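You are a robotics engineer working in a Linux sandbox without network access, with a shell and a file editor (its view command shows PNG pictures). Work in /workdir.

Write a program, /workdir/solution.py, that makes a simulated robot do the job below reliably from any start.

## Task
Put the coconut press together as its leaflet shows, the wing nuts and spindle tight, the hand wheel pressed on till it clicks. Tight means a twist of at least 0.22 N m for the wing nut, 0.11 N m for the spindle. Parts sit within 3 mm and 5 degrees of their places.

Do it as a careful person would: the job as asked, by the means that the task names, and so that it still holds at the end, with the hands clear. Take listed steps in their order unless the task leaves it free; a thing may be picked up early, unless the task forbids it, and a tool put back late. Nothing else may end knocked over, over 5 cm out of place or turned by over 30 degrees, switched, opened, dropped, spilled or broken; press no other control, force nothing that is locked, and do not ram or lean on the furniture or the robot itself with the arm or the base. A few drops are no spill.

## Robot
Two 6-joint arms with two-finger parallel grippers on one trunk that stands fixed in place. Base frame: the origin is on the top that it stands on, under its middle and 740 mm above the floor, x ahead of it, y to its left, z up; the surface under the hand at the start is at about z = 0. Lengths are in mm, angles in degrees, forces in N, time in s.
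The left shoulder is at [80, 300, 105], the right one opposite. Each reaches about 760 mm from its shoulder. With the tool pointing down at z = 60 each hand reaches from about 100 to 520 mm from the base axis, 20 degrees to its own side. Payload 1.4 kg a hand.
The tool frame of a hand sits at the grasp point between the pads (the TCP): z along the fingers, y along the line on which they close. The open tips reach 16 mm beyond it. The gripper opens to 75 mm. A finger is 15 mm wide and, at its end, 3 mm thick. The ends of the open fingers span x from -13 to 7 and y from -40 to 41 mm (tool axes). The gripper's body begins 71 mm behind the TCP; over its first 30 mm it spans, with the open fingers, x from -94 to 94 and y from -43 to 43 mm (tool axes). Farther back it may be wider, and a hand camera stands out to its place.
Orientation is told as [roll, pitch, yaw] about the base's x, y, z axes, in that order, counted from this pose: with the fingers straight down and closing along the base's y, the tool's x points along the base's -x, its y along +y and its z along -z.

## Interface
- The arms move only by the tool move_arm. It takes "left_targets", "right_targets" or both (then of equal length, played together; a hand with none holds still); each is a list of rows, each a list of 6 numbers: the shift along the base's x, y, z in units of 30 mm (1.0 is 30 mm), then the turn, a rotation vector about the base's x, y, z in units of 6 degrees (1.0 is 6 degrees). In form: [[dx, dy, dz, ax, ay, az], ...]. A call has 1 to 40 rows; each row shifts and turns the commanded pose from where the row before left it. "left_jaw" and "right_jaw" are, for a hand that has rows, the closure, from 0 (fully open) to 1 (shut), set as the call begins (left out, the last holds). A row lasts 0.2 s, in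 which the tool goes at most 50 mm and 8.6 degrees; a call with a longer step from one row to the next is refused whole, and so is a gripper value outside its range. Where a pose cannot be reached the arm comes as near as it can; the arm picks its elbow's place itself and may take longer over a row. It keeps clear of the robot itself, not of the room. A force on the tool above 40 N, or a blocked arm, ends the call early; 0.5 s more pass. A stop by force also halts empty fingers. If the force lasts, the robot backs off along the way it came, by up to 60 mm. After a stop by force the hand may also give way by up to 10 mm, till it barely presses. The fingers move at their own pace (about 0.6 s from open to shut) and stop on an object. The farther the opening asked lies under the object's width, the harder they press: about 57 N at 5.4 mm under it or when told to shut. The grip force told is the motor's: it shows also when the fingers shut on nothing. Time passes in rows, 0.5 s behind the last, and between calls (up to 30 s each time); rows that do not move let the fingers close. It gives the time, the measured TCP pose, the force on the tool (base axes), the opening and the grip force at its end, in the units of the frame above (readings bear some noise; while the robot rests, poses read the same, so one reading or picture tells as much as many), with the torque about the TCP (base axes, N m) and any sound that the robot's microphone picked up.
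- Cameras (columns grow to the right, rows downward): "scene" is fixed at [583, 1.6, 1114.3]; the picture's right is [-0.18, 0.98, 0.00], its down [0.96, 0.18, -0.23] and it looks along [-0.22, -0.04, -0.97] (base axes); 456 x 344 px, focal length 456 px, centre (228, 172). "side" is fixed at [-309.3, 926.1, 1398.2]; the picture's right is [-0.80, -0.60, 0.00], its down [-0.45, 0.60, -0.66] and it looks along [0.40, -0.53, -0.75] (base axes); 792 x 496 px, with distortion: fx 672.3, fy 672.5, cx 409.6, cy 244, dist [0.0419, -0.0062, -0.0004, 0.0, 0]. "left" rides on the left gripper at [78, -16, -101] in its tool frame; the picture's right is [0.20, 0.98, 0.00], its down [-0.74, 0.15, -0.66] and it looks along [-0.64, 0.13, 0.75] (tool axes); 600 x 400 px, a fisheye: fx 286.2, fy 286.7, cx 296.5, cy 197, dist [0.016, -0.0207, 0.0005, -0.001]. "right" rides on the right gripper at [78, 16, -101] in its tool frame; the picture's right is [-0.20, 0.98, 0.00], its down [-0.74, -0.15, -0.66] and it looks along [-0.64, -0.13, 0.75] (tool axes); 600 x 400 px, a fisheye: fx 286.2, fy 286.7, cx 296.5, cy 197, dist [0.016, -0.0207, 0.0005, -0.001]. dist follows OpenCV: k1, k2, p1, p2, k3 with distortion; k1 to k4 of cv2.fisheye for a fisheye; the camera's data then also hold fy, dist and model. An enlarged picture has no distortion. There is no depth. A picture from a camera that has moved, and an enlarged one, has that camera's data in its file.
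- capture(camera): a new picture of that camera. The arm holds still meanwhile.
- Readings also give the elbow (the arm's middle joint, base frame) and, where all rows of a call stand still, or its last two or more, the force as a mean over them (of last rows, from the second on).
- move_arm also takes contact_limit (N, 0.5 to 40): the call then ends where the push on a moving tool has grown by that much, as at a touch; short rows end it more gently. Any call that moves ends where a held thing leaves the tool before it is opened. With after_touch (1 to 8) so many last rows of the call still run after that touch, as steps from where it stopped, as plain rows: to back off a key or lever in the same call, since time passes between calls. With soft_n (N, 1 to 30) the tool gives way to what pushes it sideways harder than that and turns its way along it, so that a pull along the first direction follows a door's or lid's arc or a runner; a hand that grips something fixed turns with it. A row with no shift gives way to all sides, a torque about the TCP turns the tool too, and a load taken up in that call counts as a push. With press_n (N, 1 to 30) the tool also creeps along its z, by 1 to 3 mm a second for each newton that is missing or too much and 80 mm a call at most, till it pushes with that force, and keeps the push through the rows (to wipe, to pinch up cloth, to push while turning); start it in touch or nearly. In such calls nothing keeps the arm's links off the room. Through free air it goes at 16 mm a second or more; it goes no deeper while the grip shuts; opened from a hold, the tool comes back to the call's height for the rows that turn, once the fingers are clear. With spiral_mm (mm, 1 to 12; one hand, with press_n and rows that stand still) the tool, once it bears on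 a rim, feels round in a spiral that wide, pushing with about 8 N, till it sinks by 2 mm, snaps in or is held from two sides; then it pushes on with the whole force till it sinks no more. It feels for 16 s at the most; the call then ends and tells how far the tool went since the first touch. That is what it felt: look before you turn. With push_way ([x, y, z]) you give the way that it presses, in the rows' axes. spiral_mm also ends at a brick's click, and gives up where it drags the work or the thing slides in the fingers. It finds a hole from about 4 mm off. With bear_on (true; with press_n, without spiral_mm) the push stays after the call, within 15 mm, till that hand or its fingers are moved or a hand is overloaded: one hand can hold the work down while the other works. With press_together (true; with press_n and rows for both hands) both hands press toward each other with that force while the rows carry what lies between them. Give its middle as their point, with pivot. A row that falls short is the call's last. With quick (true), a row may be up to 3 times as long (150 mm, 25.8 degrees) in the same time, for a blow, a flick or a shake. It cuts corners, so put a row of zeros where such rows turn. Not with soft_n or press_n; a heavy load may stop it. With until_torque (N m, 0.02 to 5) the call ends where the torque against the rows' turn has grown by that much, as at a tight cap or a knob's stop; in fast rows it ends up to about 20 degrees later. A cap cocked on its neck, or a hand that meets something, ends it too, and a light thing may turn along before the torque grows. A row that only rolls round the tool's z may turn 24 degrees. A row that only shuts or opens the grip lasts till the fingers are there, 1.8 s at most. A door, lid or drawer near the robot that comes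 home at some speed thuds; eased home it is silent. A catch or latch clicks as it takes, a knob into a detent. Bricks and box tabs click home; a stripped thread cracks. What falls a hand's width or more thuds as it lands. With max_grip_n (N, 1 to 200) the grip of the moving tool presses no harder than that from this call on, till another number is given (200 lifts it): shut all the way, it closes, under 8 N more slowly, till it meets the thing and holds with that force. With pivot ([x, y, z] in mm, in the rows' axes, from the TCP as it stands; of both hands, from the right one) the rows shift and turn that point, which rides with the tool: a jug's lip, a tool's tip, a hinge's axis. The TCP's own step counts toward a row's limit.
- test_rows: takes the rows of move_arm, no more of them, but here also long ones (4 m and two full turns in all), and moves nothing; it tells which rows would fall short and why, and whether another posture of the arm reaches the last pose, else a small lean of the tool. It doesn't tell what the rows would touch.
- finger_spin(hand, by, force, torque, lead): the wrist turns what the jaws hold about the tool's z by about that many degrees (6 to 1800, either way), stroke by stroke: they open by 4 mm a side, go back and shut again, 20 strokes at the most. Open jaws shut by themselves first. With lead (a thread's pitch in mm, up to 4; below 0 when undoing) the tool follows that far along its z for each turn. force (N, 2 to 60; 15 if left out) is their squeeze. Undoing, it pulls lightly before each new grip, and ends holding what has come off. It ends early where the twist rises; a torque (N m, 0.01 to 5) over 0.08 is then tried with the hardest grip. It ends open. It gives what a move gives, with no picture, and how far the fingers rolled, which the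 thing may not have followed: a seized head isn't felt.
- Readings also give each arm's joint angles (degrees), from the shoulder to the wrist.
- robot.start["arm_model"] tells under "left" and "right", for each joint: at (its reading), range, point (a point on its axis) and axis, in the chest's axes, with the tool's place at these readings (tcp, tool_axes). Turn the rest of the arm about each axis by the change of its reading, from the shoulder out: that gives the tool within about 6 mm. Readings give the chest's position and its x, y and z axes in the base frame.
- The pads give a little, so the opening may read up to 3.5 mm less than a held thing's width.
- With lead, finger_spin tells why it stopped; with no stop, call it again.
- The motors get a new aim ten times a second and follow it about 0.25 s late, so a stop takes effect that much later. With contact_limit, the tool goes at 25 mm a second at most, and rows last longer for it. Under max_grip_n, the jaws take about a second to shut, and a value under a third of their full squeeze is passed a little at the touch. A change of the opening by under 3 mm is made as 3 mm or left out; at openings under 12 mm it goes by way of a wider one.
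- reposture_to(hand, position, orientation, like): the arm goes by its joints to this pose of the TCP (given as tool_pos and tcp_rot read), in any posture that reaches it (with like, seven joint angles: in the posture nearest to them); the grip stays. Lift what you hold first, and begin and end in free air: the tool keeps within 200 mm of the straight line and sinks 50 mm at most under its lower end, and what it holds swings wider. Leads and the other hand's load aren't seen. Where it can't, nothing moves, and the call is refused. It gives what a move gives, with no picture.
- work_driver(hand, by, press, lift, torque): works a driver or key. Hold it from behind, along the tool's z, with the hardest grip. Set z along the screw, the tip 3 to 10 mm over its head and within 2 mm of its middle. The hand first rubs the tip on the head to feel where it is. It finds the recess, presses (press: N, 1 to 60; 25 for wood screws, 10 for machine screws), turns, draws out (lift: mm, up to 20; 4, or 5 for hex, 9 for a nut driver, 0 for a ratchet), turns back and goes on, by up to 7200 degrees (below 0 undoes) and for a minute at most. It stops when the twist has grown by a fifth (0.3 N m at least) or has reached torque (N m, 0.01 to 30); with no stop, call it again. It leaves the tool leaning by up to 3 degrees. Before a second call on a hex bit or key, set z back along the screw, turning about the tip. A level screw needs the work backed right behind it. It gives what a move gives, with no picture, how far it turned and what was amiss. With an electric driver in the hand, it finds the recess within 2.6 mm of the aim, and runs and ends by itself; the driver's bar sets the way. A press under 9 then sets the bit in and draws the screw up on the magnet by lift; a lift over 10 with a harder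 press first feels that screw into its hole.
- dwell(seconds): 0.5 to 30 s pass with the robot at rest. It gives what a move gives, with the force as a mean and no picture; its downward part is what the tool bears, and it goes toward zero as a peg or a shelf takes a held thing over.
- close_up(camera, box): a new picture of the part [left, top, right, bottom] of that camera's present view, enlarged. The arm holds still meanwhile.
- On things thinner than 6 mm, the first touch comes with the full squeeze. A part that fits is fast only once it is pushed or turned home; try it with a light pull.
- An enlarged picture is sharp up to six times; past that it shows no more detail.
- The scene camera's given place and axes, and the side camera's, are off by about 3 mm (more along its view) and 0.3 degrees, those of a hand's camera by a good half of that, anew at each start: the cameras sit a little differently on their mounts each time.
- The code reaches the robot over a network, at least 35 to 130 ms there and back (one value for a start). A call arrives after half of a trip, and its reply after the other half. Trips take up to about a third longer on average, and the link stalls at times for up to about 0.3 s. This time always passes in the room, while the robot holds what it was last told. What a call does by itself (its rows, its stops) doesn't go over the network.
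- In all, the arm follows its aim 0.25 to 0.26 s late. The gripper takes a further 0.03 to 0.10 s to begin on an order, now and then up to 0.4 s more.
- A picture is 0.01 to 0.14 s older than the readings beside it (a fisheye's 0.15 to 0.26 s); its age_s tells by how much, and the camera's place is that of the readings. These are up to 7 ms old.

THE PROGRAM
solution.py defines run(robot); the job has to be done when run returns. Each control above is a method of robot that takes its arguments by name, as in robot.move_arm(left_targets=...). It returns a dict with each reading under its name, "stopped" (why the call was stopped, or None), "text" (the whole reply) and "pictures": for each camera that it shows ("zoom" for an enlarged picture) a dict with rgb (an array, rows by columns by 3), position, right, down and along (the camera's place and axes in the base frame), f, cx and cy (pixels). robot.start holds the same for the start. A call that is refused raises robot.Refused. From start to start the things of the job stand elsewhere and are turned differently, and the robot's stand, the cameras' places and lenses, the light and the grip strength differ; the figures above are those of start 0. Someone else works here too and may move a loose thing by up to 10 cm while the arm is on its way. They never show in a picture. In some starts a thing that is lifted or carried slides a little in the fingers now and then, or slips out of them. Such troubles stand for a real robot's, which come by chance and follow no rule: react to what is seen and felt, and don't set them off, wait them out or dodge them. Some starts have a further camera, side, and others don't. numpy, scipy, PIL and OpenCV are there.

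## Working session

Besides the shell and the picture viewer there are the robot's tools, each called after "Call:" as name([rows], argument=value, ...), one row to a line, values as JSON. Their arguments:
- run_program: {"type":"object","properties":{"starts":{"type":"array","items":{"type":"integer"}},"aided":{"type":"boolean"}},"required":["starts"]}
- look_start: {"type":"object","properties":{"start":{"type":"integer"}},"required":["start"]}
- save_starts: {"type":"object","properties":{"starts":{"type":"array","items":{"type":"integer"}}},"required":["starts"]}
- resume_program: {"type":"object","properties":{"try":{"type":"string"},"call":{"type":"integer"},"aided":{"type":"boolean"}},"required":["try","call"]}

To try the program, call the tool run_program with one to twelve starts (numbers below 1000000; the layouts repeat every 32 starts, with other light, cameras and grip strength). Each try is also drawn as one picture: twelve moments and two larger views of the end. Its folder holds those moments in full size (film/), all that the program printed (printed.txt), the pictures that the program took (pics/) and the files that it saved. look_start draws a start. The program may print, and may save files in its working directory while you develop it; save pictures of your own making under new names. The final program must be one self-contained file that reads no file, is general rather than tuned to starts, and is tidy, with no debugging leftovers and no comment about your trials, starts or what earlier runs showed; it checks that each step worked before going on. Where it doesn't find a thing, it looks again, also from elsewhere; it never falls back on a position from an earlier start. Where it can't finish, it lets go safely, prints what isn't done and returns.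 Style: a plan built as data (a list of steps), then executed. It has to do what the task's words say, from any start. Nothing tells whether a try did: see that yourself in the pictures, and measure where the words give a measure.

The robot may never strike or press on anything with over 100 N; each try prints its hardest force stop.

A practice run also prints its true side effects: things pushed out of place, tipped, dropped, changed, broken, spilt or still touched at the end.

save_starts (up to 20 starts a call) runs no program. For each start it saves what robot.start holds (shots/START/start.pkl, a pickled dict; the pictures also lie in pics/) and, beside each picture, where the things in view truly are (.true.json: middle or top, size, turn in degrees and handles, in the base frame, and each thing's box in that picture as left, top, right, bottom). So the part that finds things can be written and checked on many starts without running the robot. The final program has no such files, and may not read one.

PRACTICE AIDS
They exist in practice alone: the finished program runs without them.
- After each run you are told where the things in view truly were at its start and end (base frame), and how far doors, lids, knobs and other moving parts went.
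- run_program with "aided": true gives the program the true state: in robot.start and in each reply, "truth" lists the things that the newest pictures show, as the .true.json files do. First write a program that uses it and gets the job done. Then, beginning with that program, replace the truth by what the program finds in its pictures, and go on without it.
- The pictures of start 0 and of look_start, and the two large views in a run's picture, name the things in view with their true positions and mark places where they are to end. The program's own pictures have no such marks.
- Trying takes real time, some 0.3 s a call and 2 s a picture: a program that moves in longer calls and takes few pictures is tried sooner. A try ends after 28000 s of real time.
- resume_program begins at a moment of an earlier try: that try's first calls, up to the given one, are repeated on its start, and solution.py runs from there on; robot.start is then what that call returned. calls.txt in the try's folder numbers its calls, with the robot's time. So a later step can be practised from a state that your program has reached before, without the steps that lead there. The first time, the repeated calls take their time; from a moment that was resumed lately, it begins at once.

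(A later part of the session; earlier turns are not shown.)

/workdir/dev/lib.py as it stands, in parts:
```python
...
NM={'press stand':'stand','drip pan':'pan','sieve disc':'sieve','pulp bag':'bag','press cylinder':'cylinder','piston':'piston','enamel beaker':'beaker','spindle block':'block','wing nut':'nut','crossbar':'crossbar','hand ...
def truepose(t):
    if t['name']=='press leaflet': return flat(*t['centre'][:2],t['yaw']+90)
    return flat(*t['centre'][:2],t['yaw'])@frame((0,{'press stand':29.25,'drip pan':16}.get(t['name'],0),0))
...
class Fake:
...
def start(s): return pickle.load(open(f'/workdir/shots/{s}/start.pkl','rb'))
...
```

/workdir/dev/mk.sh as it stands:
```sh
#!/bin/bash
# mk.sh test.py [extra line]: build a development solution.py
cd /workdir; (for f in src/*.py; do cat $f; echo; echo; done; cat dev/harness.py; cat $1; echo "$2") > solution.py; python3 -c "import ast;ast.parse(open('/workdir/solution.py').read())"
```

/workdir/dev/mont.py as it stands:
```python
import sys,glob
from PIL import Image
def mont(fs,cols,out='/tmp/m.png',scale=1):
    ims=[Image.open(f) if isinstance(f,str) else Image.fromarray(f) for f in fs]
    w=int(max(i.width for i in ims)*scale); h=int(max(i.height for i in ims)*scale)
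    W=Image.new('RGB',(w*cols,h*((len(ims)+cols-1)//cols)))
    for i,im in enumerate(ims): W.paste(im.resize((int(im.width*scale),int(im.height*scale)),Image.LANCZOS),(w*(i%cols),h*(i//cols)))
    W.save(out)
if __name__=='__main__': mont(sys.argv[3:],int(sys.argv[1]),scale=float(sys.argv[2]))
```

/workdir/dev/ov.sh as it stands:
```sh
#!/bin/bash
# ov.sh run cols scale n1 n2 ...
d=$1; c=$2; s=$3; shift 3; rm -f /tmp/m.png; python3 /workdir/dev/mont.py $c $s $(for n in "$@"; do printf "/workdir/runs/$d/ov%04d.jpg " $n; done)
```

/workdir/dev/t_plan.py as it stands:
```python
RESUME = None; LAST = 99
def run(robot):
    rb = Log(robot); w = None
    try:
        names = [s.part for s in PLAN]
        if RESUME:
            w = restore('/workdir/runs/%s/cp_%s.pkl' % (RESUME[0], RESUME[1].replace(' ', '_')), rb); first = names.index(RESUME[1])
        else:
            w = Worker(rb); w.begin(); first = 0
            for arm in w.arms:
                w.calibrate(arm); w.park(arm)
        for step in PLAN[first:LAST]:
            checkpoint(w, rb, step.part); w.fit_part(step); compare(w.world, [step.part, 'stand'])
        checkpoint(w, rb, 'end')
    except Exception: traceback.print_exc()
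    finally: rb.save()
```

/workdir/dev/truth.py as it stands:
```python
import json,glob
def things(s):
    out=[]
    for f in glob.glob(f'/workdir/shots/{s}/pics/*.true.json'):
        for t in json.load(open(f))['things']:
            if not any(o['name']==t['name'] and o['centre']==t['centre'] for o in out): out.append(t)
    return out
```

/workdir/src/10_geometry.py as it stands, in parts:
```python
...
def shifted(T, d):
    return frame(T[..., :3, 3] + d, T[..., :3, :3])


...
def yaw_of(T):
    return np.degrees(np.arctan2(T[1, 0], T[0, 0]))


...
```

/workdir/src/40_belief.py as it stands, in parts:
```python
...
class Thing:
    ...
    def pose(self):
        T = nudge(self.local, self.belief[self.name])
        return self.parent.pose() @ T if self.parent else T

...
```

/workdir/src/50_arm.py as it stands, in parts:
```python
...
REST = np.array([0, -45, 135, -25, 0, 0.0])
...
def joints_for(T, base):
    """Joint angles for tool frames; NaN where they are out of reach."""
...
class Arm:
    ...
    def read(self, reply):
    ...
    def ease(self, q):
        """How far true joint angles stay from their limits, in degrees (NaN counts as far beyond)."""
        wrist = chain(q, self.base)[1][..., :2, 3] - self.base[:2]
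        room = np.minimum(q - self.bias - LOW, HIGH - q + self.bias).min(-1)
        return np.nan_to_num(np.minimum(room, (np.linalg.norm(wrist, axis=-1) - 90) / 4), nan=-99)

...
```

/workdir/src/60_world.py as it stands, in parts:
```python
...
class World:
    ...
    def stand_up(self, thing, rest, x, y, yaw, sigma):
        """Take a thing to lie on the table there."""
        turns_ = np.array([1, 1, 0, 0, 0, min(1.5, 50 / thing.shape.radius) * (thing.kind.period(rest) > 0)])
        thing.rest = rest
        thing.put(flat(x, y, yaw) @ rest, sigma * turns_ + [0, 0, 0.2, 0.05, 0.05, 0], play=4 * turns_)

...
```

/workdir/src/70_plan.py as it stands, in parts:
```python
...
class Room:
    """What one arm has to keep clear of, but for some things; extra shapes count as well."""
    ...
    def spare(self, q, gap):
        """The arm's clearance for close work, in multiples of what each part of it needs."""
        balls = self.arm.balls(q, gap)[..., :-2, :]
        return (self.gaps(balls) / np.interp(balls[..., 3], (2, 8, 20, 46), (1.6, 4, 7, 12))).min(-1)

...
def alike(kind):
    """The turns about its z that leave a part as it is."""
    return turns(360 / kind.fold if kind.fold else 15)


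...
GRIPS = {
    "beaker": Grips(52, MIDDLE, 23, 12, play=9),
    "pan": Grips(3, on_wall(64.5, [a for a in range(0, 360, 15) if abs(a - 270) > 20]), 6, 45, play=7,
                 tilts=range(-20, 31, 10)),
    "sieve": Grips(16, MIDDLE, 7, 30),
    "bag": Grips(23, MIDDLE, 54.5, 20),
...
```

```bash
cd /workdir && cat >> dev/lib.py <<'EOF'
def mock(s,cls=None):
    w=(cls or Worker)(Fake(start(s))); W=w.world; nuts=['first nut','second nut']
    for t in truth.things(s):
        if t['name'] in NM:
            n=NM[t['name']]; n=nuts.pop(0) if n=='nut' else n
            T=truepose(t); W.stand_up(W[n],W[n].kind.rests[0],T[0,3],T[1,3],yaw_of(T),1)
    for a,turn in zip(w.arms,(45,0)): a.q=REST+turn*np.eye(6)[0]; a.calibrated=True
    return w
EOF
cat > /tmp/a.py <<'EOF'
exec(open('/workdir/dev/lib.py').read())
w=mock(0); th=w.world['crossbar']; arm=w.arms[1]; g=GRIPS['crossbar']
room=Room(w.world,arm)
for like in alike(th.kind):
  for f,t in zip(g.frames,g.tilts):
    T=th.pose()@like@f; q=joints_for(shifted(T[None],np.outer((0,22,55),Z)),arm.base)
    print(t,q[0],arm.ease(q),room.spare(np.nan_to_num(q),g.opening))
EOF
python3 /tmp/a.py
```

```text
-20 [ -7.51  50.31  62.05  72.15 -19.51  76.72] [15.85 11.42  3.98] [-2.09 -2.09 -2.09]
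-10 [-4.16 47.2  64.33 70.08 -9.87 80.7 ] [17.92 13.37  5.79] [-1.92 -1.92 -1.92]
0 [-0.48 45.25 65.7  69.04 -0.   84.52] [18.96 14.34  6.67] [-1.7 -1.7 -1.7]
10 [ 3.41 44.44 65.76 69.52 10.   88.39] [18.48 13.79  6.  ] [-1.43 -1.43 -1.43]
20 [ 7.37 44.89 64.9  71.06 19.98 92.52] [16.94 12.23  4.36] [-1.12 -1.12 -1.12]
30 [11.23 46.69 63.02 73.87 29.81 97.18] [14.13  9.44  1.53] [-0.77 -0.77 -0.77]
40 [ 14.84  49.96  59.83  78.36  39.3  102.76] [ 9.64  4.99 -2.95] [-0.38 -0.38 -0.38]
50 [ 18.09  54.99  54.74  85.37  48.26 109.89] [  2.63  -1.97 -10.  ] [0.12 0.12 0.12]
60 [ 20.88  62.5   46.32  96.54  56.41 119.64] [ -8.54 -13.12 -21.76] [-3.24 -0.09  0.82]
-20 [ 17.34  50.2   62.25  72.    19.52 -76.9 ] [16.   11.57  4.15] [-0.42 -0.17 -0.17]
-10 [ 13.99  47.13  64.46  69.99   9.88 -80.88] [18.01 13.46  5.89] [-0.53 -0.53 -0.53]
0 [ 10.3   45.22  65.77  69.01  -0.   -84.7 ] [18.99 14.37  6.7 ] [-0.87 -0.87 -0.87]
10 [  6.41  44.44  65.76  69.56 -10.   -88.57] [18.44 13.76  5.97] [-1.2 -1.2 -1.2]
20 [  2.45  44.93  64.83  71.16 -19.98 -92.71] [16.84 12.13  4.26] [-1.49 -1.49 -1.49]
30 [ -1.4   46.78  62.88  74.03 -29.79 -97.38] [13.97  9.27  1.35] [-1.74 -1.74 -1.74]
40 [  -5.02   50.09   59.61   78.6   -39.27 -102.98] [ 9.4   4.74 -3.22] [-1.9 -1.9 -1.9]
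50 [  -8.26   55.17   54.41   85.71  -48.21 -110.13] [  2.29  -2.31 -10.39] [-1.91 -1.91 -1.91]
60 [ -11.05   62.77   45.83   96.99  -56.33 -119.91] [ -8.99 -13.6  -22.38] [-3.24 -1.63 -1.63]
```

```bash
cd /workdir && sed -i 's/^    for a,turn in zip(w.arms,(45,0))/    if not W["leaflet"].known: W.stand_up(W["leaflet"],frame(),644,W["stand"].pose()[1,3]+20,0,1)\n&/' dev/lib.py && dev/mk.sh dev/t_plan.py "LAST=7"
```

```text
(no output)
```

Call:
run_program(starts=[0,3], aided=true)

```text
start 0: the program ran to its end; ended at 140 s after 166 calls; force stops 0; side effects: cp cup is still touched; picture: runs/017_start0/film.png
truly, at the start (base frame, mm): press stand middle [360.0, -46.0, 91.0], turned -88.0 degrees; drip pan middle [319.0, 173.0, 10.0], turned -87.0 degrees; sieve disc middle [278.0, 321.0, 11.0], turned 144.0 degrees; pulp bag middle [545.0, 313.0, 33.0], turned -112.0 degrees; press cylinder middle [477.0, 151.0, 44.0], turned -4.0 degrees; piston middle [401.0, -257.0, 23.0], turned -3.0 degrees; crossbar middle [514.0, -261.0, 11.0], turned -85.0 degrees; enamel beaker middle [322.0, -446.0, 19.0], turned 90.0 degrees; wing nut middle [418.0, -414.0, 12.0], turned -105.0 degrees; wing nut middle [588.0, -306.0, 12.0], turned -75.0 degrees; spindle middle [185.0, -444.0, 12.0], turned -134.0 degrees; hand wheel middle [173.0, -358.0, 13.0], turned -73.0 degrees; spindle block middle [310.0, -360.0, 14.0], turned 90.0 degrees; cross divider middle [340.0, 466.0, 35.0], turned 0.0 degrees; locking peg middle [510.0, 475.0, 46.0], turned 90.0 degrees; end wall middle [340.0, 508.0, 35.0], turned 0.0 degrees
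truly, at the end (base frame, mm): press stand middle [360.0, -46.0, 91.0], turned -88.0 degrees; drip pan middle [319.0, 173.0, 10.0], turned -87.0 degrees; sieve disc middle [278.0, 321.0, 11.0], turned 144.0 degrees; pulp bag middle [545.0, 313.0, 33.0], turned -112.0 degrees; press cylinder middle [477.0, 151.0, 44.0], turned -4.0 degrees; piston middle [401.0, -257.0, 23.0], turned -3.0 degrees; crossbar middle [514.0, -261.0, 11.0], turned -85.0 degrees; enamel beaker middle [284.0, -50.0, 27.0], turned 136.0 degrees; wing nut middle [418.0, -414.0, 12.0], turned -105.0 degrees; wing nut middle [588.0, -306.0, 12.0], turned -75.0 degrees; spindle middle [185.0, -444.0, 12.0], turned -134.0 degrees; hand wheel middle [173.0, -358.0, 13.0], turned -73.0 degrees; spindle block middle [310.0, -360.0, 14.0], turned 90.0 degrees; press leaflet middle [644.0, -25.0, 133.0], turned -90.0 degrees; cross divider middle [340.0, 550.0, 35.0], turned 0.0 degrees; end wall middle [340.0, 508.0, 35.0], turned 0.0 degrees
truly, parts that move: floor fan vanes turns from 0 (shut) to 180 (open) degrees: 0 at the start, 0 to 0 on the way, 0 at the end
cp beaker 52; Traceback (most recent call last):
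  File "solution.py", line 1745, in run
    checkpoint(w, rb, step.part); w.fit_part(step); compare(w.world, [step.part, 'stand'])
                                  ~~~~~~~~~~^^^^^^
  File "solution.py", line 1649, in fit_part
    getattr(self, step.finish)(arm, step, self.bring(arm, step, way))
                                          ~~~~~~~~~~^^^^^^^^^^^^^^^^
  File "solution.py", line 1613, in bring
    raise Trouble(f"the {thing.name} does not go in")
<run_path>.Trouble: the beaker does not go in
{'capture': (10, 8), 'close_up': (101, 70), 'move_arm': (55, 98)} real 194 cpu 20 sim 139.8

start 3: the program ran to its end; ended at 194 s after 229 calls; force stops 0; side effects: cp base is still touched; cp cup is still touched; picture: runs/017_start3/film.png
truly, at the start (base frame, mm): press stand middle [387.0, -66.0, 91.0], turned -85.0 degrees; drip pan middle [166.0, 69.0, 10.0], turned 163.0 degrees; sieve disc middle [222.0, 350.0, 11.0], turned -30.0 degrees; pulp bag middle [395.0, 337.0, 33.0], turned -54.0 degrees; press cylinder middle [357.0, 173.0, 44.0], turned -65.0 degrees; piston middle [300.0, -255.0, 23.0], turned -90.0 degrees; crossbar middle [597.0, -394.0, 11.0], turned 96.0 degrees; enamel beaker middle [202.0, -433.0, 19.0], turned -97.0 degrees; wing nut middle [214.0, -297.0, 12.0], turned -11.0 degrees; wing nut middle [202.0, -142.0, 12.0], turned 10.0 degrees; spindle middle [475.0, -356.0, 12.0], turned -162.0 degrees; hand wheel middle [429.0, -239.0, 13.0], turned 113.0 degrees; spindle block middle [310.0, -360.0, 14.0], turned 90.0 degrees; cross divider middle [340.0, 466.0, 35.0], turned 0.0 degrees; locking peg middle [510.0, 475.0, 46.0], turned 90.0 degrees; end wall middle [340.0, 508.0, 35.0], turned 0.0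 degrees
truly, at the end (base frame, mm): press stand middle [387.0, -66.0, 91.0], turned -85.0 degrees; drip pan middle [166.0, 69.0, 10.0], turned 163.0 degrees; sieve disc middle [222.0, 350.0, 11.0], turned -30.0 degrees; pulp bag middle [395.0, 337.0, 33.0], turned -54.0 degrees; press cylinder middle [357.0, 173.0, 44.0], turned -65.0 degrees; piston middle [300.0, -255.0, 23.0], turned -90.0 degrees; crossbar middle [597.0, -394.0, 11.0], turned 96.0 degrees; enamel beaker middle [520.0, -54.0, 29.0], turned -99.0 degrees; wing nut middle [214.0, -297.0, 12.0], turned -11.0 degrees; wing nut middle [202.0, -142.0, 12.0], turned 10.0 degrees; spindle middle [475.0, -356.0, 12.0], turned -162.0 degrees; hand wheel middle [429.0, -239.0, 13.0], turned 113.0 degrees; press leaflet middle [648.0, -18.0, 133.0], turned -90.0 degrees; spindle block middle [310.0, -360.0, 14.0], turned 90.0 degrees; end wall middle [340.0, 508.0, 35.0], turned 0.0 degrees; cross divider middle [340.0, 550.0, 35.0], turned 0.0 degrees
cp beaker 53; Traceback (most recent call last):
  File "solution.py", line 1745, in run
    checkpoint(w, rb, step.part); w.fit_part(step); compare(w.world, [step.part, 'stand'])
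                                  ~~~~~~~~~~^^^^^^
  File "solution.py", line 1649, in fit_part
    getattr(self, step.finish)(arm, step, self.bring(arm, step, way))
                                          ~~~~~~~~~~^^^^^^^^^^^^^^^^
  File "solution.py", line 1613, in bring
    raise Trouble(f"the {thing.name} does not go in")
<run_path>.Trouble: the beaker does not go in
{'capture': (11, 9), 'close_up': (121, 96), 'move_arm': (97, 166)} real 294 cpu 24 sim 194.2
```

```bash
cd /workdir && sed -n '/CHECKPOINT beaker/,$p' runs/017_start0/trace.txt | cut -c1-150 | head -90
```

```text
52 58 CHECKPOINT beaker 52
52 58 choose left -1.00 -1.00 0.79 tilt -20 -1.00 1.30
52 58 choose right 2.77 1.30 1.30 tilt 10 1.30 1.30
54 64 around right beaker 0.85 306 [-1.43 1.32 -2.82 0.30 -0.37 -0.55] ov0056
54 64 around right spindle 0.85 98 [-0.41 0.70 -0.60 0.09 -0.11 -0.09] ov0057
54 64 around right first nut 0.91 107 [0.12 -0.24 -0.05 0.03 0.04 -0.06] ov0058
55 64 look right beaker 0.78 589 [0.26 0.72 0.14 -0.05 -0.14 -0.07] 12.38 ov0059
57 66 look right beaker 0.88 606 [0.56 -0.38 -1.47 0.26 -0.05 -0.06] 8.72 ov0060
57 66 settle 0 [-0.19 1.38 1.09 0.05 0.03 0.16]
59 68 look right beaker 0.91 605 [0.31 0.26 -0.42 0.04 -0.10 0.19] 2.44 ov0061
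64 74 settle 5 [-0.52 -0.06 -0.06 0.67 0.26 -1.03]
65 76 gripped beaker 50.20 16.50
67 78 look right beaker 0.91 528 [0.15 0.23 0.34 -0.13 -0.78 0.56] 3.07 ov0062
67 78 hold beaker 50.20 15.60 [-0.34 0.08 0.00 0.08 -0.09 0.12]
69 82 around right stand 0.70 559 [2.33 0.50 2.02 0.60 0.30 0.37] ov0063
69 82 around right crossbar 0.92 103 [0.33 1.26 -0.40 -0.17 -0.01 -0.17] ov0064
69 82 around right pan 0.76 376 [0.27 0.78 -2.52 -0.05 0.27 0.13] ov0065
69 82 around right cylinder 0.82 166 [0.18 -0.33 -0.19 0.04 0.01 -0.05] ov0066
70 82 look right beaker 0.92 530 [-0.00 0.01 -0.05 0.03 -0.01 0.01] 0.08 ov0067
70 82 hold beaker 50.20 15.90 [0.10 0.11 -0.16 0.12 0.04 0.07]
71 82 look right stand 0.53 698 [0.21 -0.14 -1.16 0.10 -0.20 0.18] 20.96 ov0068
72 82 look scene stand 0.70 71 [0.59 -2.15 0.49 -0.01 -0.10 -0.27] 59.27 ov0069
73 82 look side stand 0.68 989 [-0.65 -2.65 2.70 0.06 0.21 0.28] 105.02 ov0070
73 82 look side beaker 0.91 209 [-0.17 0.18 0.26 0.07 0.01 0.03] 2.10 ov0071
73 82 relative beaker [0.45 -2.83 67.56] 0.93 135.18 sd [0.28 0.23 0.25 0.13 0.09 1.52]
75 85 look right beaker 0.92 530 [-0.03 0.01 -0.02 0.01 -0.01 0.02] 0.18 ov0072
75 85 hold beaker 50.20 15.90 [0.00 0.04 -0.05 0.14 0.00 0.12]
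76 85 look right stand 0.46 636 [1.53 -0.19 -0.13 0.02 -0.44 0.63] 56.99 ov0073
77 85 look scene stand 0.64 70 [3.15 -1.99 0.71 0.02 -0.03 -0.36] 108.24 ov0074
78 85 look side stand 0.69 921 [-0.52 -2.79 2.87 0.01 0.22 0.23] 117.35 ov0075
78 85 look side beaker 0.90 208 [-0.51 0.07 0.12 0.05 -0.03 0.04] 3.30 ov0076
78 85 relative beaker [-4.20 -0.59 54.04] 0.34 135.29 sd [0.36 0.26 0.36 0.14 0.11 1.53]
83 91 settle 5 [0.28 -0.45 0.27 -0.01 -0.60 -0.49]
84 91 look right beaker 0.92 530 [-0.02 -0.01 -0.04 0.06 -0.02 0.02] 0.30 ov0077
84 91 hold beaker 50.20 15.60 [-0.01 0.04 -0.02 0.14 0.02 0.15]
85 91 look right stand 0.58 638 [3.52 -0.61 -0.92 -0.07 0.11 0.05] 50.40 ov0078
86 91 look scene stand 0.57 46 [-1.32 -1.26 0.42 0.01 0.03 0.12] 4.24 ov0079
87 91 look side stand 0.69 928 [1.02 -2.59 2.76 -0.00 -0.05 -0.05] 61.52 ov0080
87 91 look side beaker 0.90 200 [-0.06 -0.86 0.57 0.01 0.02 0.04] 8.57 ov0081
87 91 relative beaker [0.15 0.01 51.72] 0.67 135.38 sd [0.32 0.24 0.26 0.14 0.10 1.53]
87 91 settle 0 [0.17 0.23 0.28 0.05 -0.67 -0.38]
89 94 look right beaker 0.91 531 [-0.01 -0.05 -0.06 0.02 -0.00 0.01] 0.31 ov0082
89 94 hold beaker 50.20 15.90 [0.01 0.01 -0.06 0.14 0.02 0.10]
89 94 gate 48 40.38 [6.40 5.00 1.60] [0.04 0.55]
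91 96 look right beaker 0.93 530 [0.00 -0.01 -0.05 0.01 0.00 -0.01] 0.14 ov0083
91 96 hold beaker 50.20 15.80 [0.04 0.01 -0.08 0.14 0.03 0.09]
92 96 look right stand 0.62 526 [0.65 -1.36 0.82 0.20 0.04 -0.08] 7.27 ov0084
93 96 look scene stand 0.53 51 [0.72 -0.94 0.58 0.03 0.09 0.45] 16.86 ov0085
94 96 look side stand 0.73 804 [-0.04 -0.06 0.14 -0.02 -0.04 -0.04] 2.72 ov0086
94 96 look side beaker 0.88 201 [-0.62 0.51 0.48 0.18 0.07 0.14] 13.15 ov0087
94 96 relative beaker [0.09 2.53 11.34] 0.58 134.65 sd [0.16 0.18 0.23 0.15 0.10 1.54]
95 98 settle 1 [-0.49 -0.18 0.23 -0.21 0.02 -0.80]
96 98 look right beaker 0.94 531 [-0.03 0.03 -0.06 0.00 -0.00 0.07] 0.86 ov0088
96 98 hold beaker 50.20 15.70 [-0.07 0.03 0.03 0.16 0.02 0.14]
97 98 look right stand 0.63 522 [0.29 0.01 0.42 0.05 -0.09 -0.02] 5.53 ov0089
98 98 look scene stand 0.32 53 [-2.33 4.09 -0.66 0.09 0.70 2.98] 22.10 ov0090
99 98 look side stand 0.72 799 [0.09 -0.08 0.00 -0.02 -0.02 -0.04] 2.72 ov0091
99 98 look side beaker 0.90 202 [-0.19 0.44 0.12 0.13 0.00 0.08] 10.01 ov0092
99 98 relative beaker [-0.11 0.40 9.02] 0.28 135.73 sd [0.15 0.16 0.20 0.14 0.09 1.54]
99 98 settle 0 [-0.37 -0.11 0.47 -0.22 0.16 -0.73]
101 100 look right beaker 0.85 531 [-0.13 0.19 -0.08 0.05 -0.13 -0.08] 6.91 ov0093
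101 100 hold beaker 50.20 16.10 [-0.13 -0.01 0.03 0.34 0.06 0.16]
101 100 gate 5.50 5.02 [1.40 0.70 8.20] [-0.83 -0.43]
103 102 look right beaker 0.90 531 [-0.21 0.13 -0.04 -0.02 -0.06 -0.13] 6.65 ov0094
103 102 hold beaker 50.20 15.80 [-0.14 -0.10 -0.04 0.48 0.06 0.09]
104 102 look right stand 0.63 521 [-0.15 0.56 0.38 -0.05 -0.16 -0.04] 3.09 ov0095
105 102 look scene stand 0.36 51 [-2.88 4.07 -0.61 0.10 0.76 3.10] 25.44 ov0096
106 102 look side stand 0.72 791 [-0.01 -0.10 -0.10 -0.03 -0.07 -0.07] 2.93 ov0097
106 102 look side beaker 0.90 201 [-0.22 0.14 0.20 0.05 0.05 0.00] 3.07 ov0098
106 102 relative beaker [-2.32 1.15 9.57] 0.29 134.99 sd [0.15 0.17 0.21 0.14 0.10 1.54]
109 106 settle 3 [0.15 -0.11 -0.56 0.60 -0.36 0.23]
110 106 look right beaker 0.90 533 [-0.18 0.06 -0.07 0.02 -0.04 -0.02] 3.85 ov0099
110 106 hold beaker 50.20 15.90 [-0.14 -0.18 -0.05 0.58 0.11 0.12]
111 106 look right stand 0.57 522 [0.05 -0.56 -0.08 0.07 0.10 -0.06] 9.23 ov0100
112 106 look scene stand 0.55 56 [-0.42 -1.37 0.05 -0.00 0.05 0.09] 13.71 ov0101
113 106 look side stand 0.72 799 [0.04 -0.08 0.07 -0.01 -0.02 -0.02] 2.14 ov0102
113 106 look side beaker 0.89 196 [-0.25 -0.11 0.19 0.00 0.00 0.00] 2.84 ov0103
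113 106 relative beaker [-0.05 0.40 10.27] 0.75 134.69 sd [0.14 0.16 0.21 0.15 0.10 1.55]
113 106 settle 0 [-0.36 -0.05 -0.77 0.70 -0.28 0.31]
115 108 look right beaker 0.92 529 [-0.15 0.35 -0.97 -0.49 -0.22 0.18] 7.43 ov0104
115 108 hold beaker 50.20 15.70 [-0.16 -0.23 -0.23 0.63 -0.12 0.19]
115 108 gate 5.50 5.17 [3.80 6.90 3.90] [-0.93 -0.93]
117 110 look right beaker 0.91 530 [-0.07 0.13 -0.05 -0.16 0.02 0.00] 2.45 ov0105
117 110 hold beaker 50.20 15.80 [-0.18 -0.26 -0.33 0.66 -0.29 0.17]
118 110 look right stand 0.62 526 [0.10 -0.27 -0.18 0.17 0.15 0.11] 8.91 ov0106
119 110 look scene stand 0.39 56 [-6.39 3.60 -0.66 0.11 0.82 3.21] 90.22 ov0107
120 110 look side stand 0.74 795 [0.03 -0.05 0.05 -0.01 -0.02 -0.01] 1.26 ov0108
120 110 look side beaker 0.87 200 [-0.17 -0.16 0.12 -0.01 -0.04 0.03] 2.38 ov0109
120 110 relative beaker [-0.78 1.43 9.99] 0.54 134.74 sd [0.15 0.17 0.22 0.15 0.10 1.54]
126 117 settle 6 [-0.68 0.10 -0.76 0.59 -0.18 0.15]
```

```bash
cd /workdir && sed -n '/CHECKPOINT beaker/,$p' runs/017_start3/trace.txt | grep -v "around\|look s" | cut -c1-150 | head -70
```

```text
53 58 CHECKPOINT beaker 53
53 58 choose left -1.00 -1.00 -1.00 tilt -20 -1.00 -1.00
53 58 choose right 2.66 1.30 1.29 tilt 30 1.30 1.29
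56 63 look right beaker 0.88 587 [0.02 0.65 -0.33 0.06 0.06 -0.08] 6.07 ov0062
58 65 look right beaker 0.91 568 [0.46 -0.60 -0.58 -0.05 -0.11 0.16] 2.88 ov0063
58 65 settle 0 [0.23 0.96 -0.25 -0.17 0.31 0.02]
60 67 look right beaker 0.84 547 [0.24 0.19 -0.43 -0.04 0.03 0.04] 0.79 ov0064
60 67 settle 0 [-0.63 0.71 0.60 -0.03 -0.01 -0.08]
61 69 gripped beaker 51.30 10.60
63 71 look right beaker 0.68 502 [-0.69 -0.48 3.19 0.45 0.13 0.10] 21.25 ov0065
63 71 hold beaker 51.30 11.50 [-1.30 -0.98 2.30 -0.09 0.36 0.26]
66 77 look right beaker 0.66 504 [-0.06 -0.51 0.76 0.58 -0.08 -0.07] 16.45 ov0069
66 77 hold beaker 51.30 11.50 [-1.48 -1.16 3.48 -0.14 1.10 0.25]
67 77 look right stand 0.65 376 [-3.62 0.38 0.30 -0.06 0.10 0.04] 69.47 ov0070
69 77 relative beaker [-2.40 -2.79 69.79] 1.31 -89.83 sd [0.48 0.56 0.45 0.21 0.13 1.52]
71 80 look right beaker 0.66 492 [-0.12 -0.10 -4.59 3.63 -2.68 0.63] 243.57 ov0074
71 80 hold beaker 51.30 11.90 [1.53 -0.64 0.14 0.22 4.98 1.84]
72 80 look right stand 0.81 245 [-2.82 1.22 0.58 0.05 0.40 0.01] 16.85 ov0075
74 80 relative beaker [-0.39 5.18 43.33] 5.03 -91.84 sd [0.31 0.63 0.53 0.25 0.33 3.20]
79 88 settle 5 [0.55 -0.08 -0.11 -0.16 -0.76 -0.37]
80 88 look right beaker 0.70 476 [0.16 -0.53 -2.83 4.02 -2.99 0.70] 194.60 ov0078
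80 88 hold beaker 51.30 10.80 [3.54 0.05 -1.64 -1.14 9.20 1.10]
81 88 look right stand 0.75 304 [-1.69 -0.21 -0.80 0.06 0.05 0.01] 8.51 ov0079
83 88 relative beaker [1.99 2.60 52.81] 5.04 -88.12 sd [0.38 0.68 0.46 0.25 0.40 4.34]
87 94 settle 4 [-0.41 0.01 0.85 -0.00 -0.06 0.17]
88 94 look right beaker 0.78 474 [-0.17 -0.04 0.80 -0.04 0.75 -0.23] 4.06 ov0082
88 94 hold beaker 51.30 11.10 [3.17 -0.07 -1.09 -0.79 9.13 1.45]
89 94 look right stand 0.91 145 [-0.34 -0.44 -0.28 -0.02 0.08 -0.13] 3.24 ov0083
91 94 relative beaker [-0.19 -1.04 51.45] 0.05 -90.51 sd [0.37 0.49 0.45 0.23 0.14 3.50]
94 98 settle 3 [0.24 -0.44 1.24 0.25 -0.27 -0.38]
96 100 look right beaker 0.73 462 [-0.07 -0.20 -2.23 2.74 -1.18 0.19] 97.85 ov0087
96 100 hold beaker 51.00 10.50 [4.81 0.21 -2.60 -0.80 11.95 2.21]
96 100 gate 48 42.50 [2.30 0.60 2.60] [0.42 0.47]
98 103 look right beaker 0.83 356 [-0.06 0.04 -0.38 -0.16 0.20 -0.11] 3.02 ov0088
98 103 hold beaker 51.00 11.30 [5.02 0.20 -2.90 -0.88 11.78 1.93]
99 103 look right stand 0.91 130 [-0.65 -2.10 0.40 -0.21 -0.01 -0.09] 8.77 ov0089
101 103 relative beaker [-0.71 -3.81 15.46] 0.97 -90.47 sd [0.40 0.88 0.37 0.24 0.14 4.56]
107 110 settle 6 [-2.53 -0.04 -3.13 -0.00 0.75 0.07]
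108 110 look right beaker 0.82 356 [-0.03 0.06 -0.33 0.01 -0.09 -0.02] 2.51 ov0092
108 110 hold beaker 51.00 11.20 [5.15 0.21 -2.96 -0.79 11.83 2.01]
109 110 look right stand 0.90 123 [-2.27 -0.82 -4.20 0.10 0.31 -0.12] 39.42 ov0093
111 110 relative beaker [-0.50 -2.86 12.99] 0.74 -90.32 sd [0.53 0.89 0.39 0.23 0.14 4.56]
117 117 settle 6 [1.20 -0.49 0.72 -0.00 -0.33 -0.46]
118 117 look right beaker 0.74 310 [1.18 0.53 4.18 0.83 -0.98 1.35] 102.06 ov0096
118 117 hold beaker 50.00 13.80 [2.13 0.75 -0.54 -1.81 12.53 2.87]
119 117 look right stand 0.94 124 [0.60 -1.99 0.57 -0.02 -0.22 -0.06] 12.95 ov0097
121 117 relative beaker [1.01 -3.01 10.52] 1.70 -89.64 sd [0.47 1.40 0.42 0.33 0.16 5.45]
127 125 settle 6 [-2.94 0.61 -1.09 0.43 -0.04 1.11]
129 127 look right beaker 0.99 105 [0.06 -0.01 -0.07 0.06 -0.11 0.05] 0.62 ov0100
129 127 hold beaker 50.00 13.30 [2.24 0.78 -0.57 -1.78 12.62 2.98]
129 127 gate 5.50 3.54 [10.40 6.60 0.50] [7.83 -5.28]
131 129 look right beaker 0.72 348 [0.15 0.17 -2.03 0.07 -2.43 0.11] 5.92 ov0101
131 129 hold beaker 50.00 13.70 [3.18 1.07 -1.89 -1.26 12.86 3.49]
132 129 look right stand 0.92 127 [-0.39 -0.47 -0.35 0.05 -0.06 -0.10] 1.78 ov0102
134 129 relative beaker [1.53 -2.16 13.65] 0.52 -90.89 sd [0.43 1.10 0.36 0.25 0.11 5.44]
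140 136 settle 6 [-1.11 -0.56 -1.85 0.36 -0.44 0.78]
141 136 look right beaker 0.72 347 [0.11 0.08 -0.82 0.01 -0.31 0.03] 1.24 ov0105
141 136 hold beaker 50.00 13.30 [3.34 1.14 -2.11 -1.35 12.90 3.36]
142 136 look right stand 0.89 129 [0.28 -1.16 0.52 -0.06 -0.04 0.00] 5.24 ov0106
144 136 relative beaker [0.10 -0.57 12.21] 0.62 -90.64 sd [0.45 1.02 0.34 0.24 0.11 5.43]
147 140 settle 3 [-0.61 -0.55 -1.85 0.43 -0.59 0.42]
148 140 look right beaker 0.74 346 [0.08 -0.03 0.72 -0.22 -2.54 0.32] 0.40 ov0109
148 140 hold beaker 50.00 13.50 [3.23 1.13 -1.96 -1.32 12.87 3.42]
149 140 look right stand 0.91 129 [0.09 -0.66 0.70 -0.11 0.02 -0.08] 4.37 ov0110
151 140 relative beaker [1.71 -0.24 11.61] 0.67 -90.05 sd [0.45 0.97 0.32 0.24 0.11 5.43]
152 142 settle 1 [-0.19 0.17 1.58 0.96 -0.73 0.27]
154 144 look right beaker 1.00 98 [0.01 -0.07 0.07 0.17 -0.31 0.04] 2.57 ov0113
154 144 hold beaker 50.00 14.10 [3.22 1.14 -1.87 -1.22 13.06 3.62]
154 144 gate 5.50 3.49 [7.20 5.80 1.90] [5.33 -2.75]
156 145 look right beaker 0.79 314 [0.18 -0.18 2.52 -0.28 -1.99 0.15] 5.27 ov0114
```

```bash
cd /workdir && head -12 runs/017_start3/trace.txt | cut -c1-150; dev/ov.sh 017_start3 3 0.8 3 62 65 74 75 93
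```

```text
1 0 mount left 0.99 162 [1.11 -0.22 0.76 -0.15 0.06 0.42] ov0001
2 0 mount right 0.97 164 [-0.20 1.29 -0.76 -0.13 -0.23 -0.47] ov0002
4 0 examine scene stand 0.66 0.60 785 [420.57 -57.14 95.00] ov0003
5 0 examine scene leaflet 0.70 0.99 282 [630.86 -12.57 1.00] ov0004
6 0 examine scene leaflet 0.54 0.58 228 [635.43 -136.00 2.00] ov0005
7 0 examine scene leaflet 0.50 0.58 250 [624.57 124.00 4.00] ov0006
11 15 examine scene pan 0.72 0.79 843 [143.43 55.43 162.43] ov0007
12 15 examine scene pan 0.43 0.16 418 [319.43 -6.86 16.51] ov0008
13 15 examine scene crossbar 0.46 0.98 538 [580.00 -388.00 94.88] ov0009
14 15 examine scene crossbar 0.32 0.31 389 [564.57 -270.86 100.24] ov0010
15 15 examine scene piston 0.46 0.98 107 [288.00 -253.52 -0.00] ov0011
16 15 examine scene sieve 0.63 0.94 361 [208.00 351.02 0.00] ov0012
```

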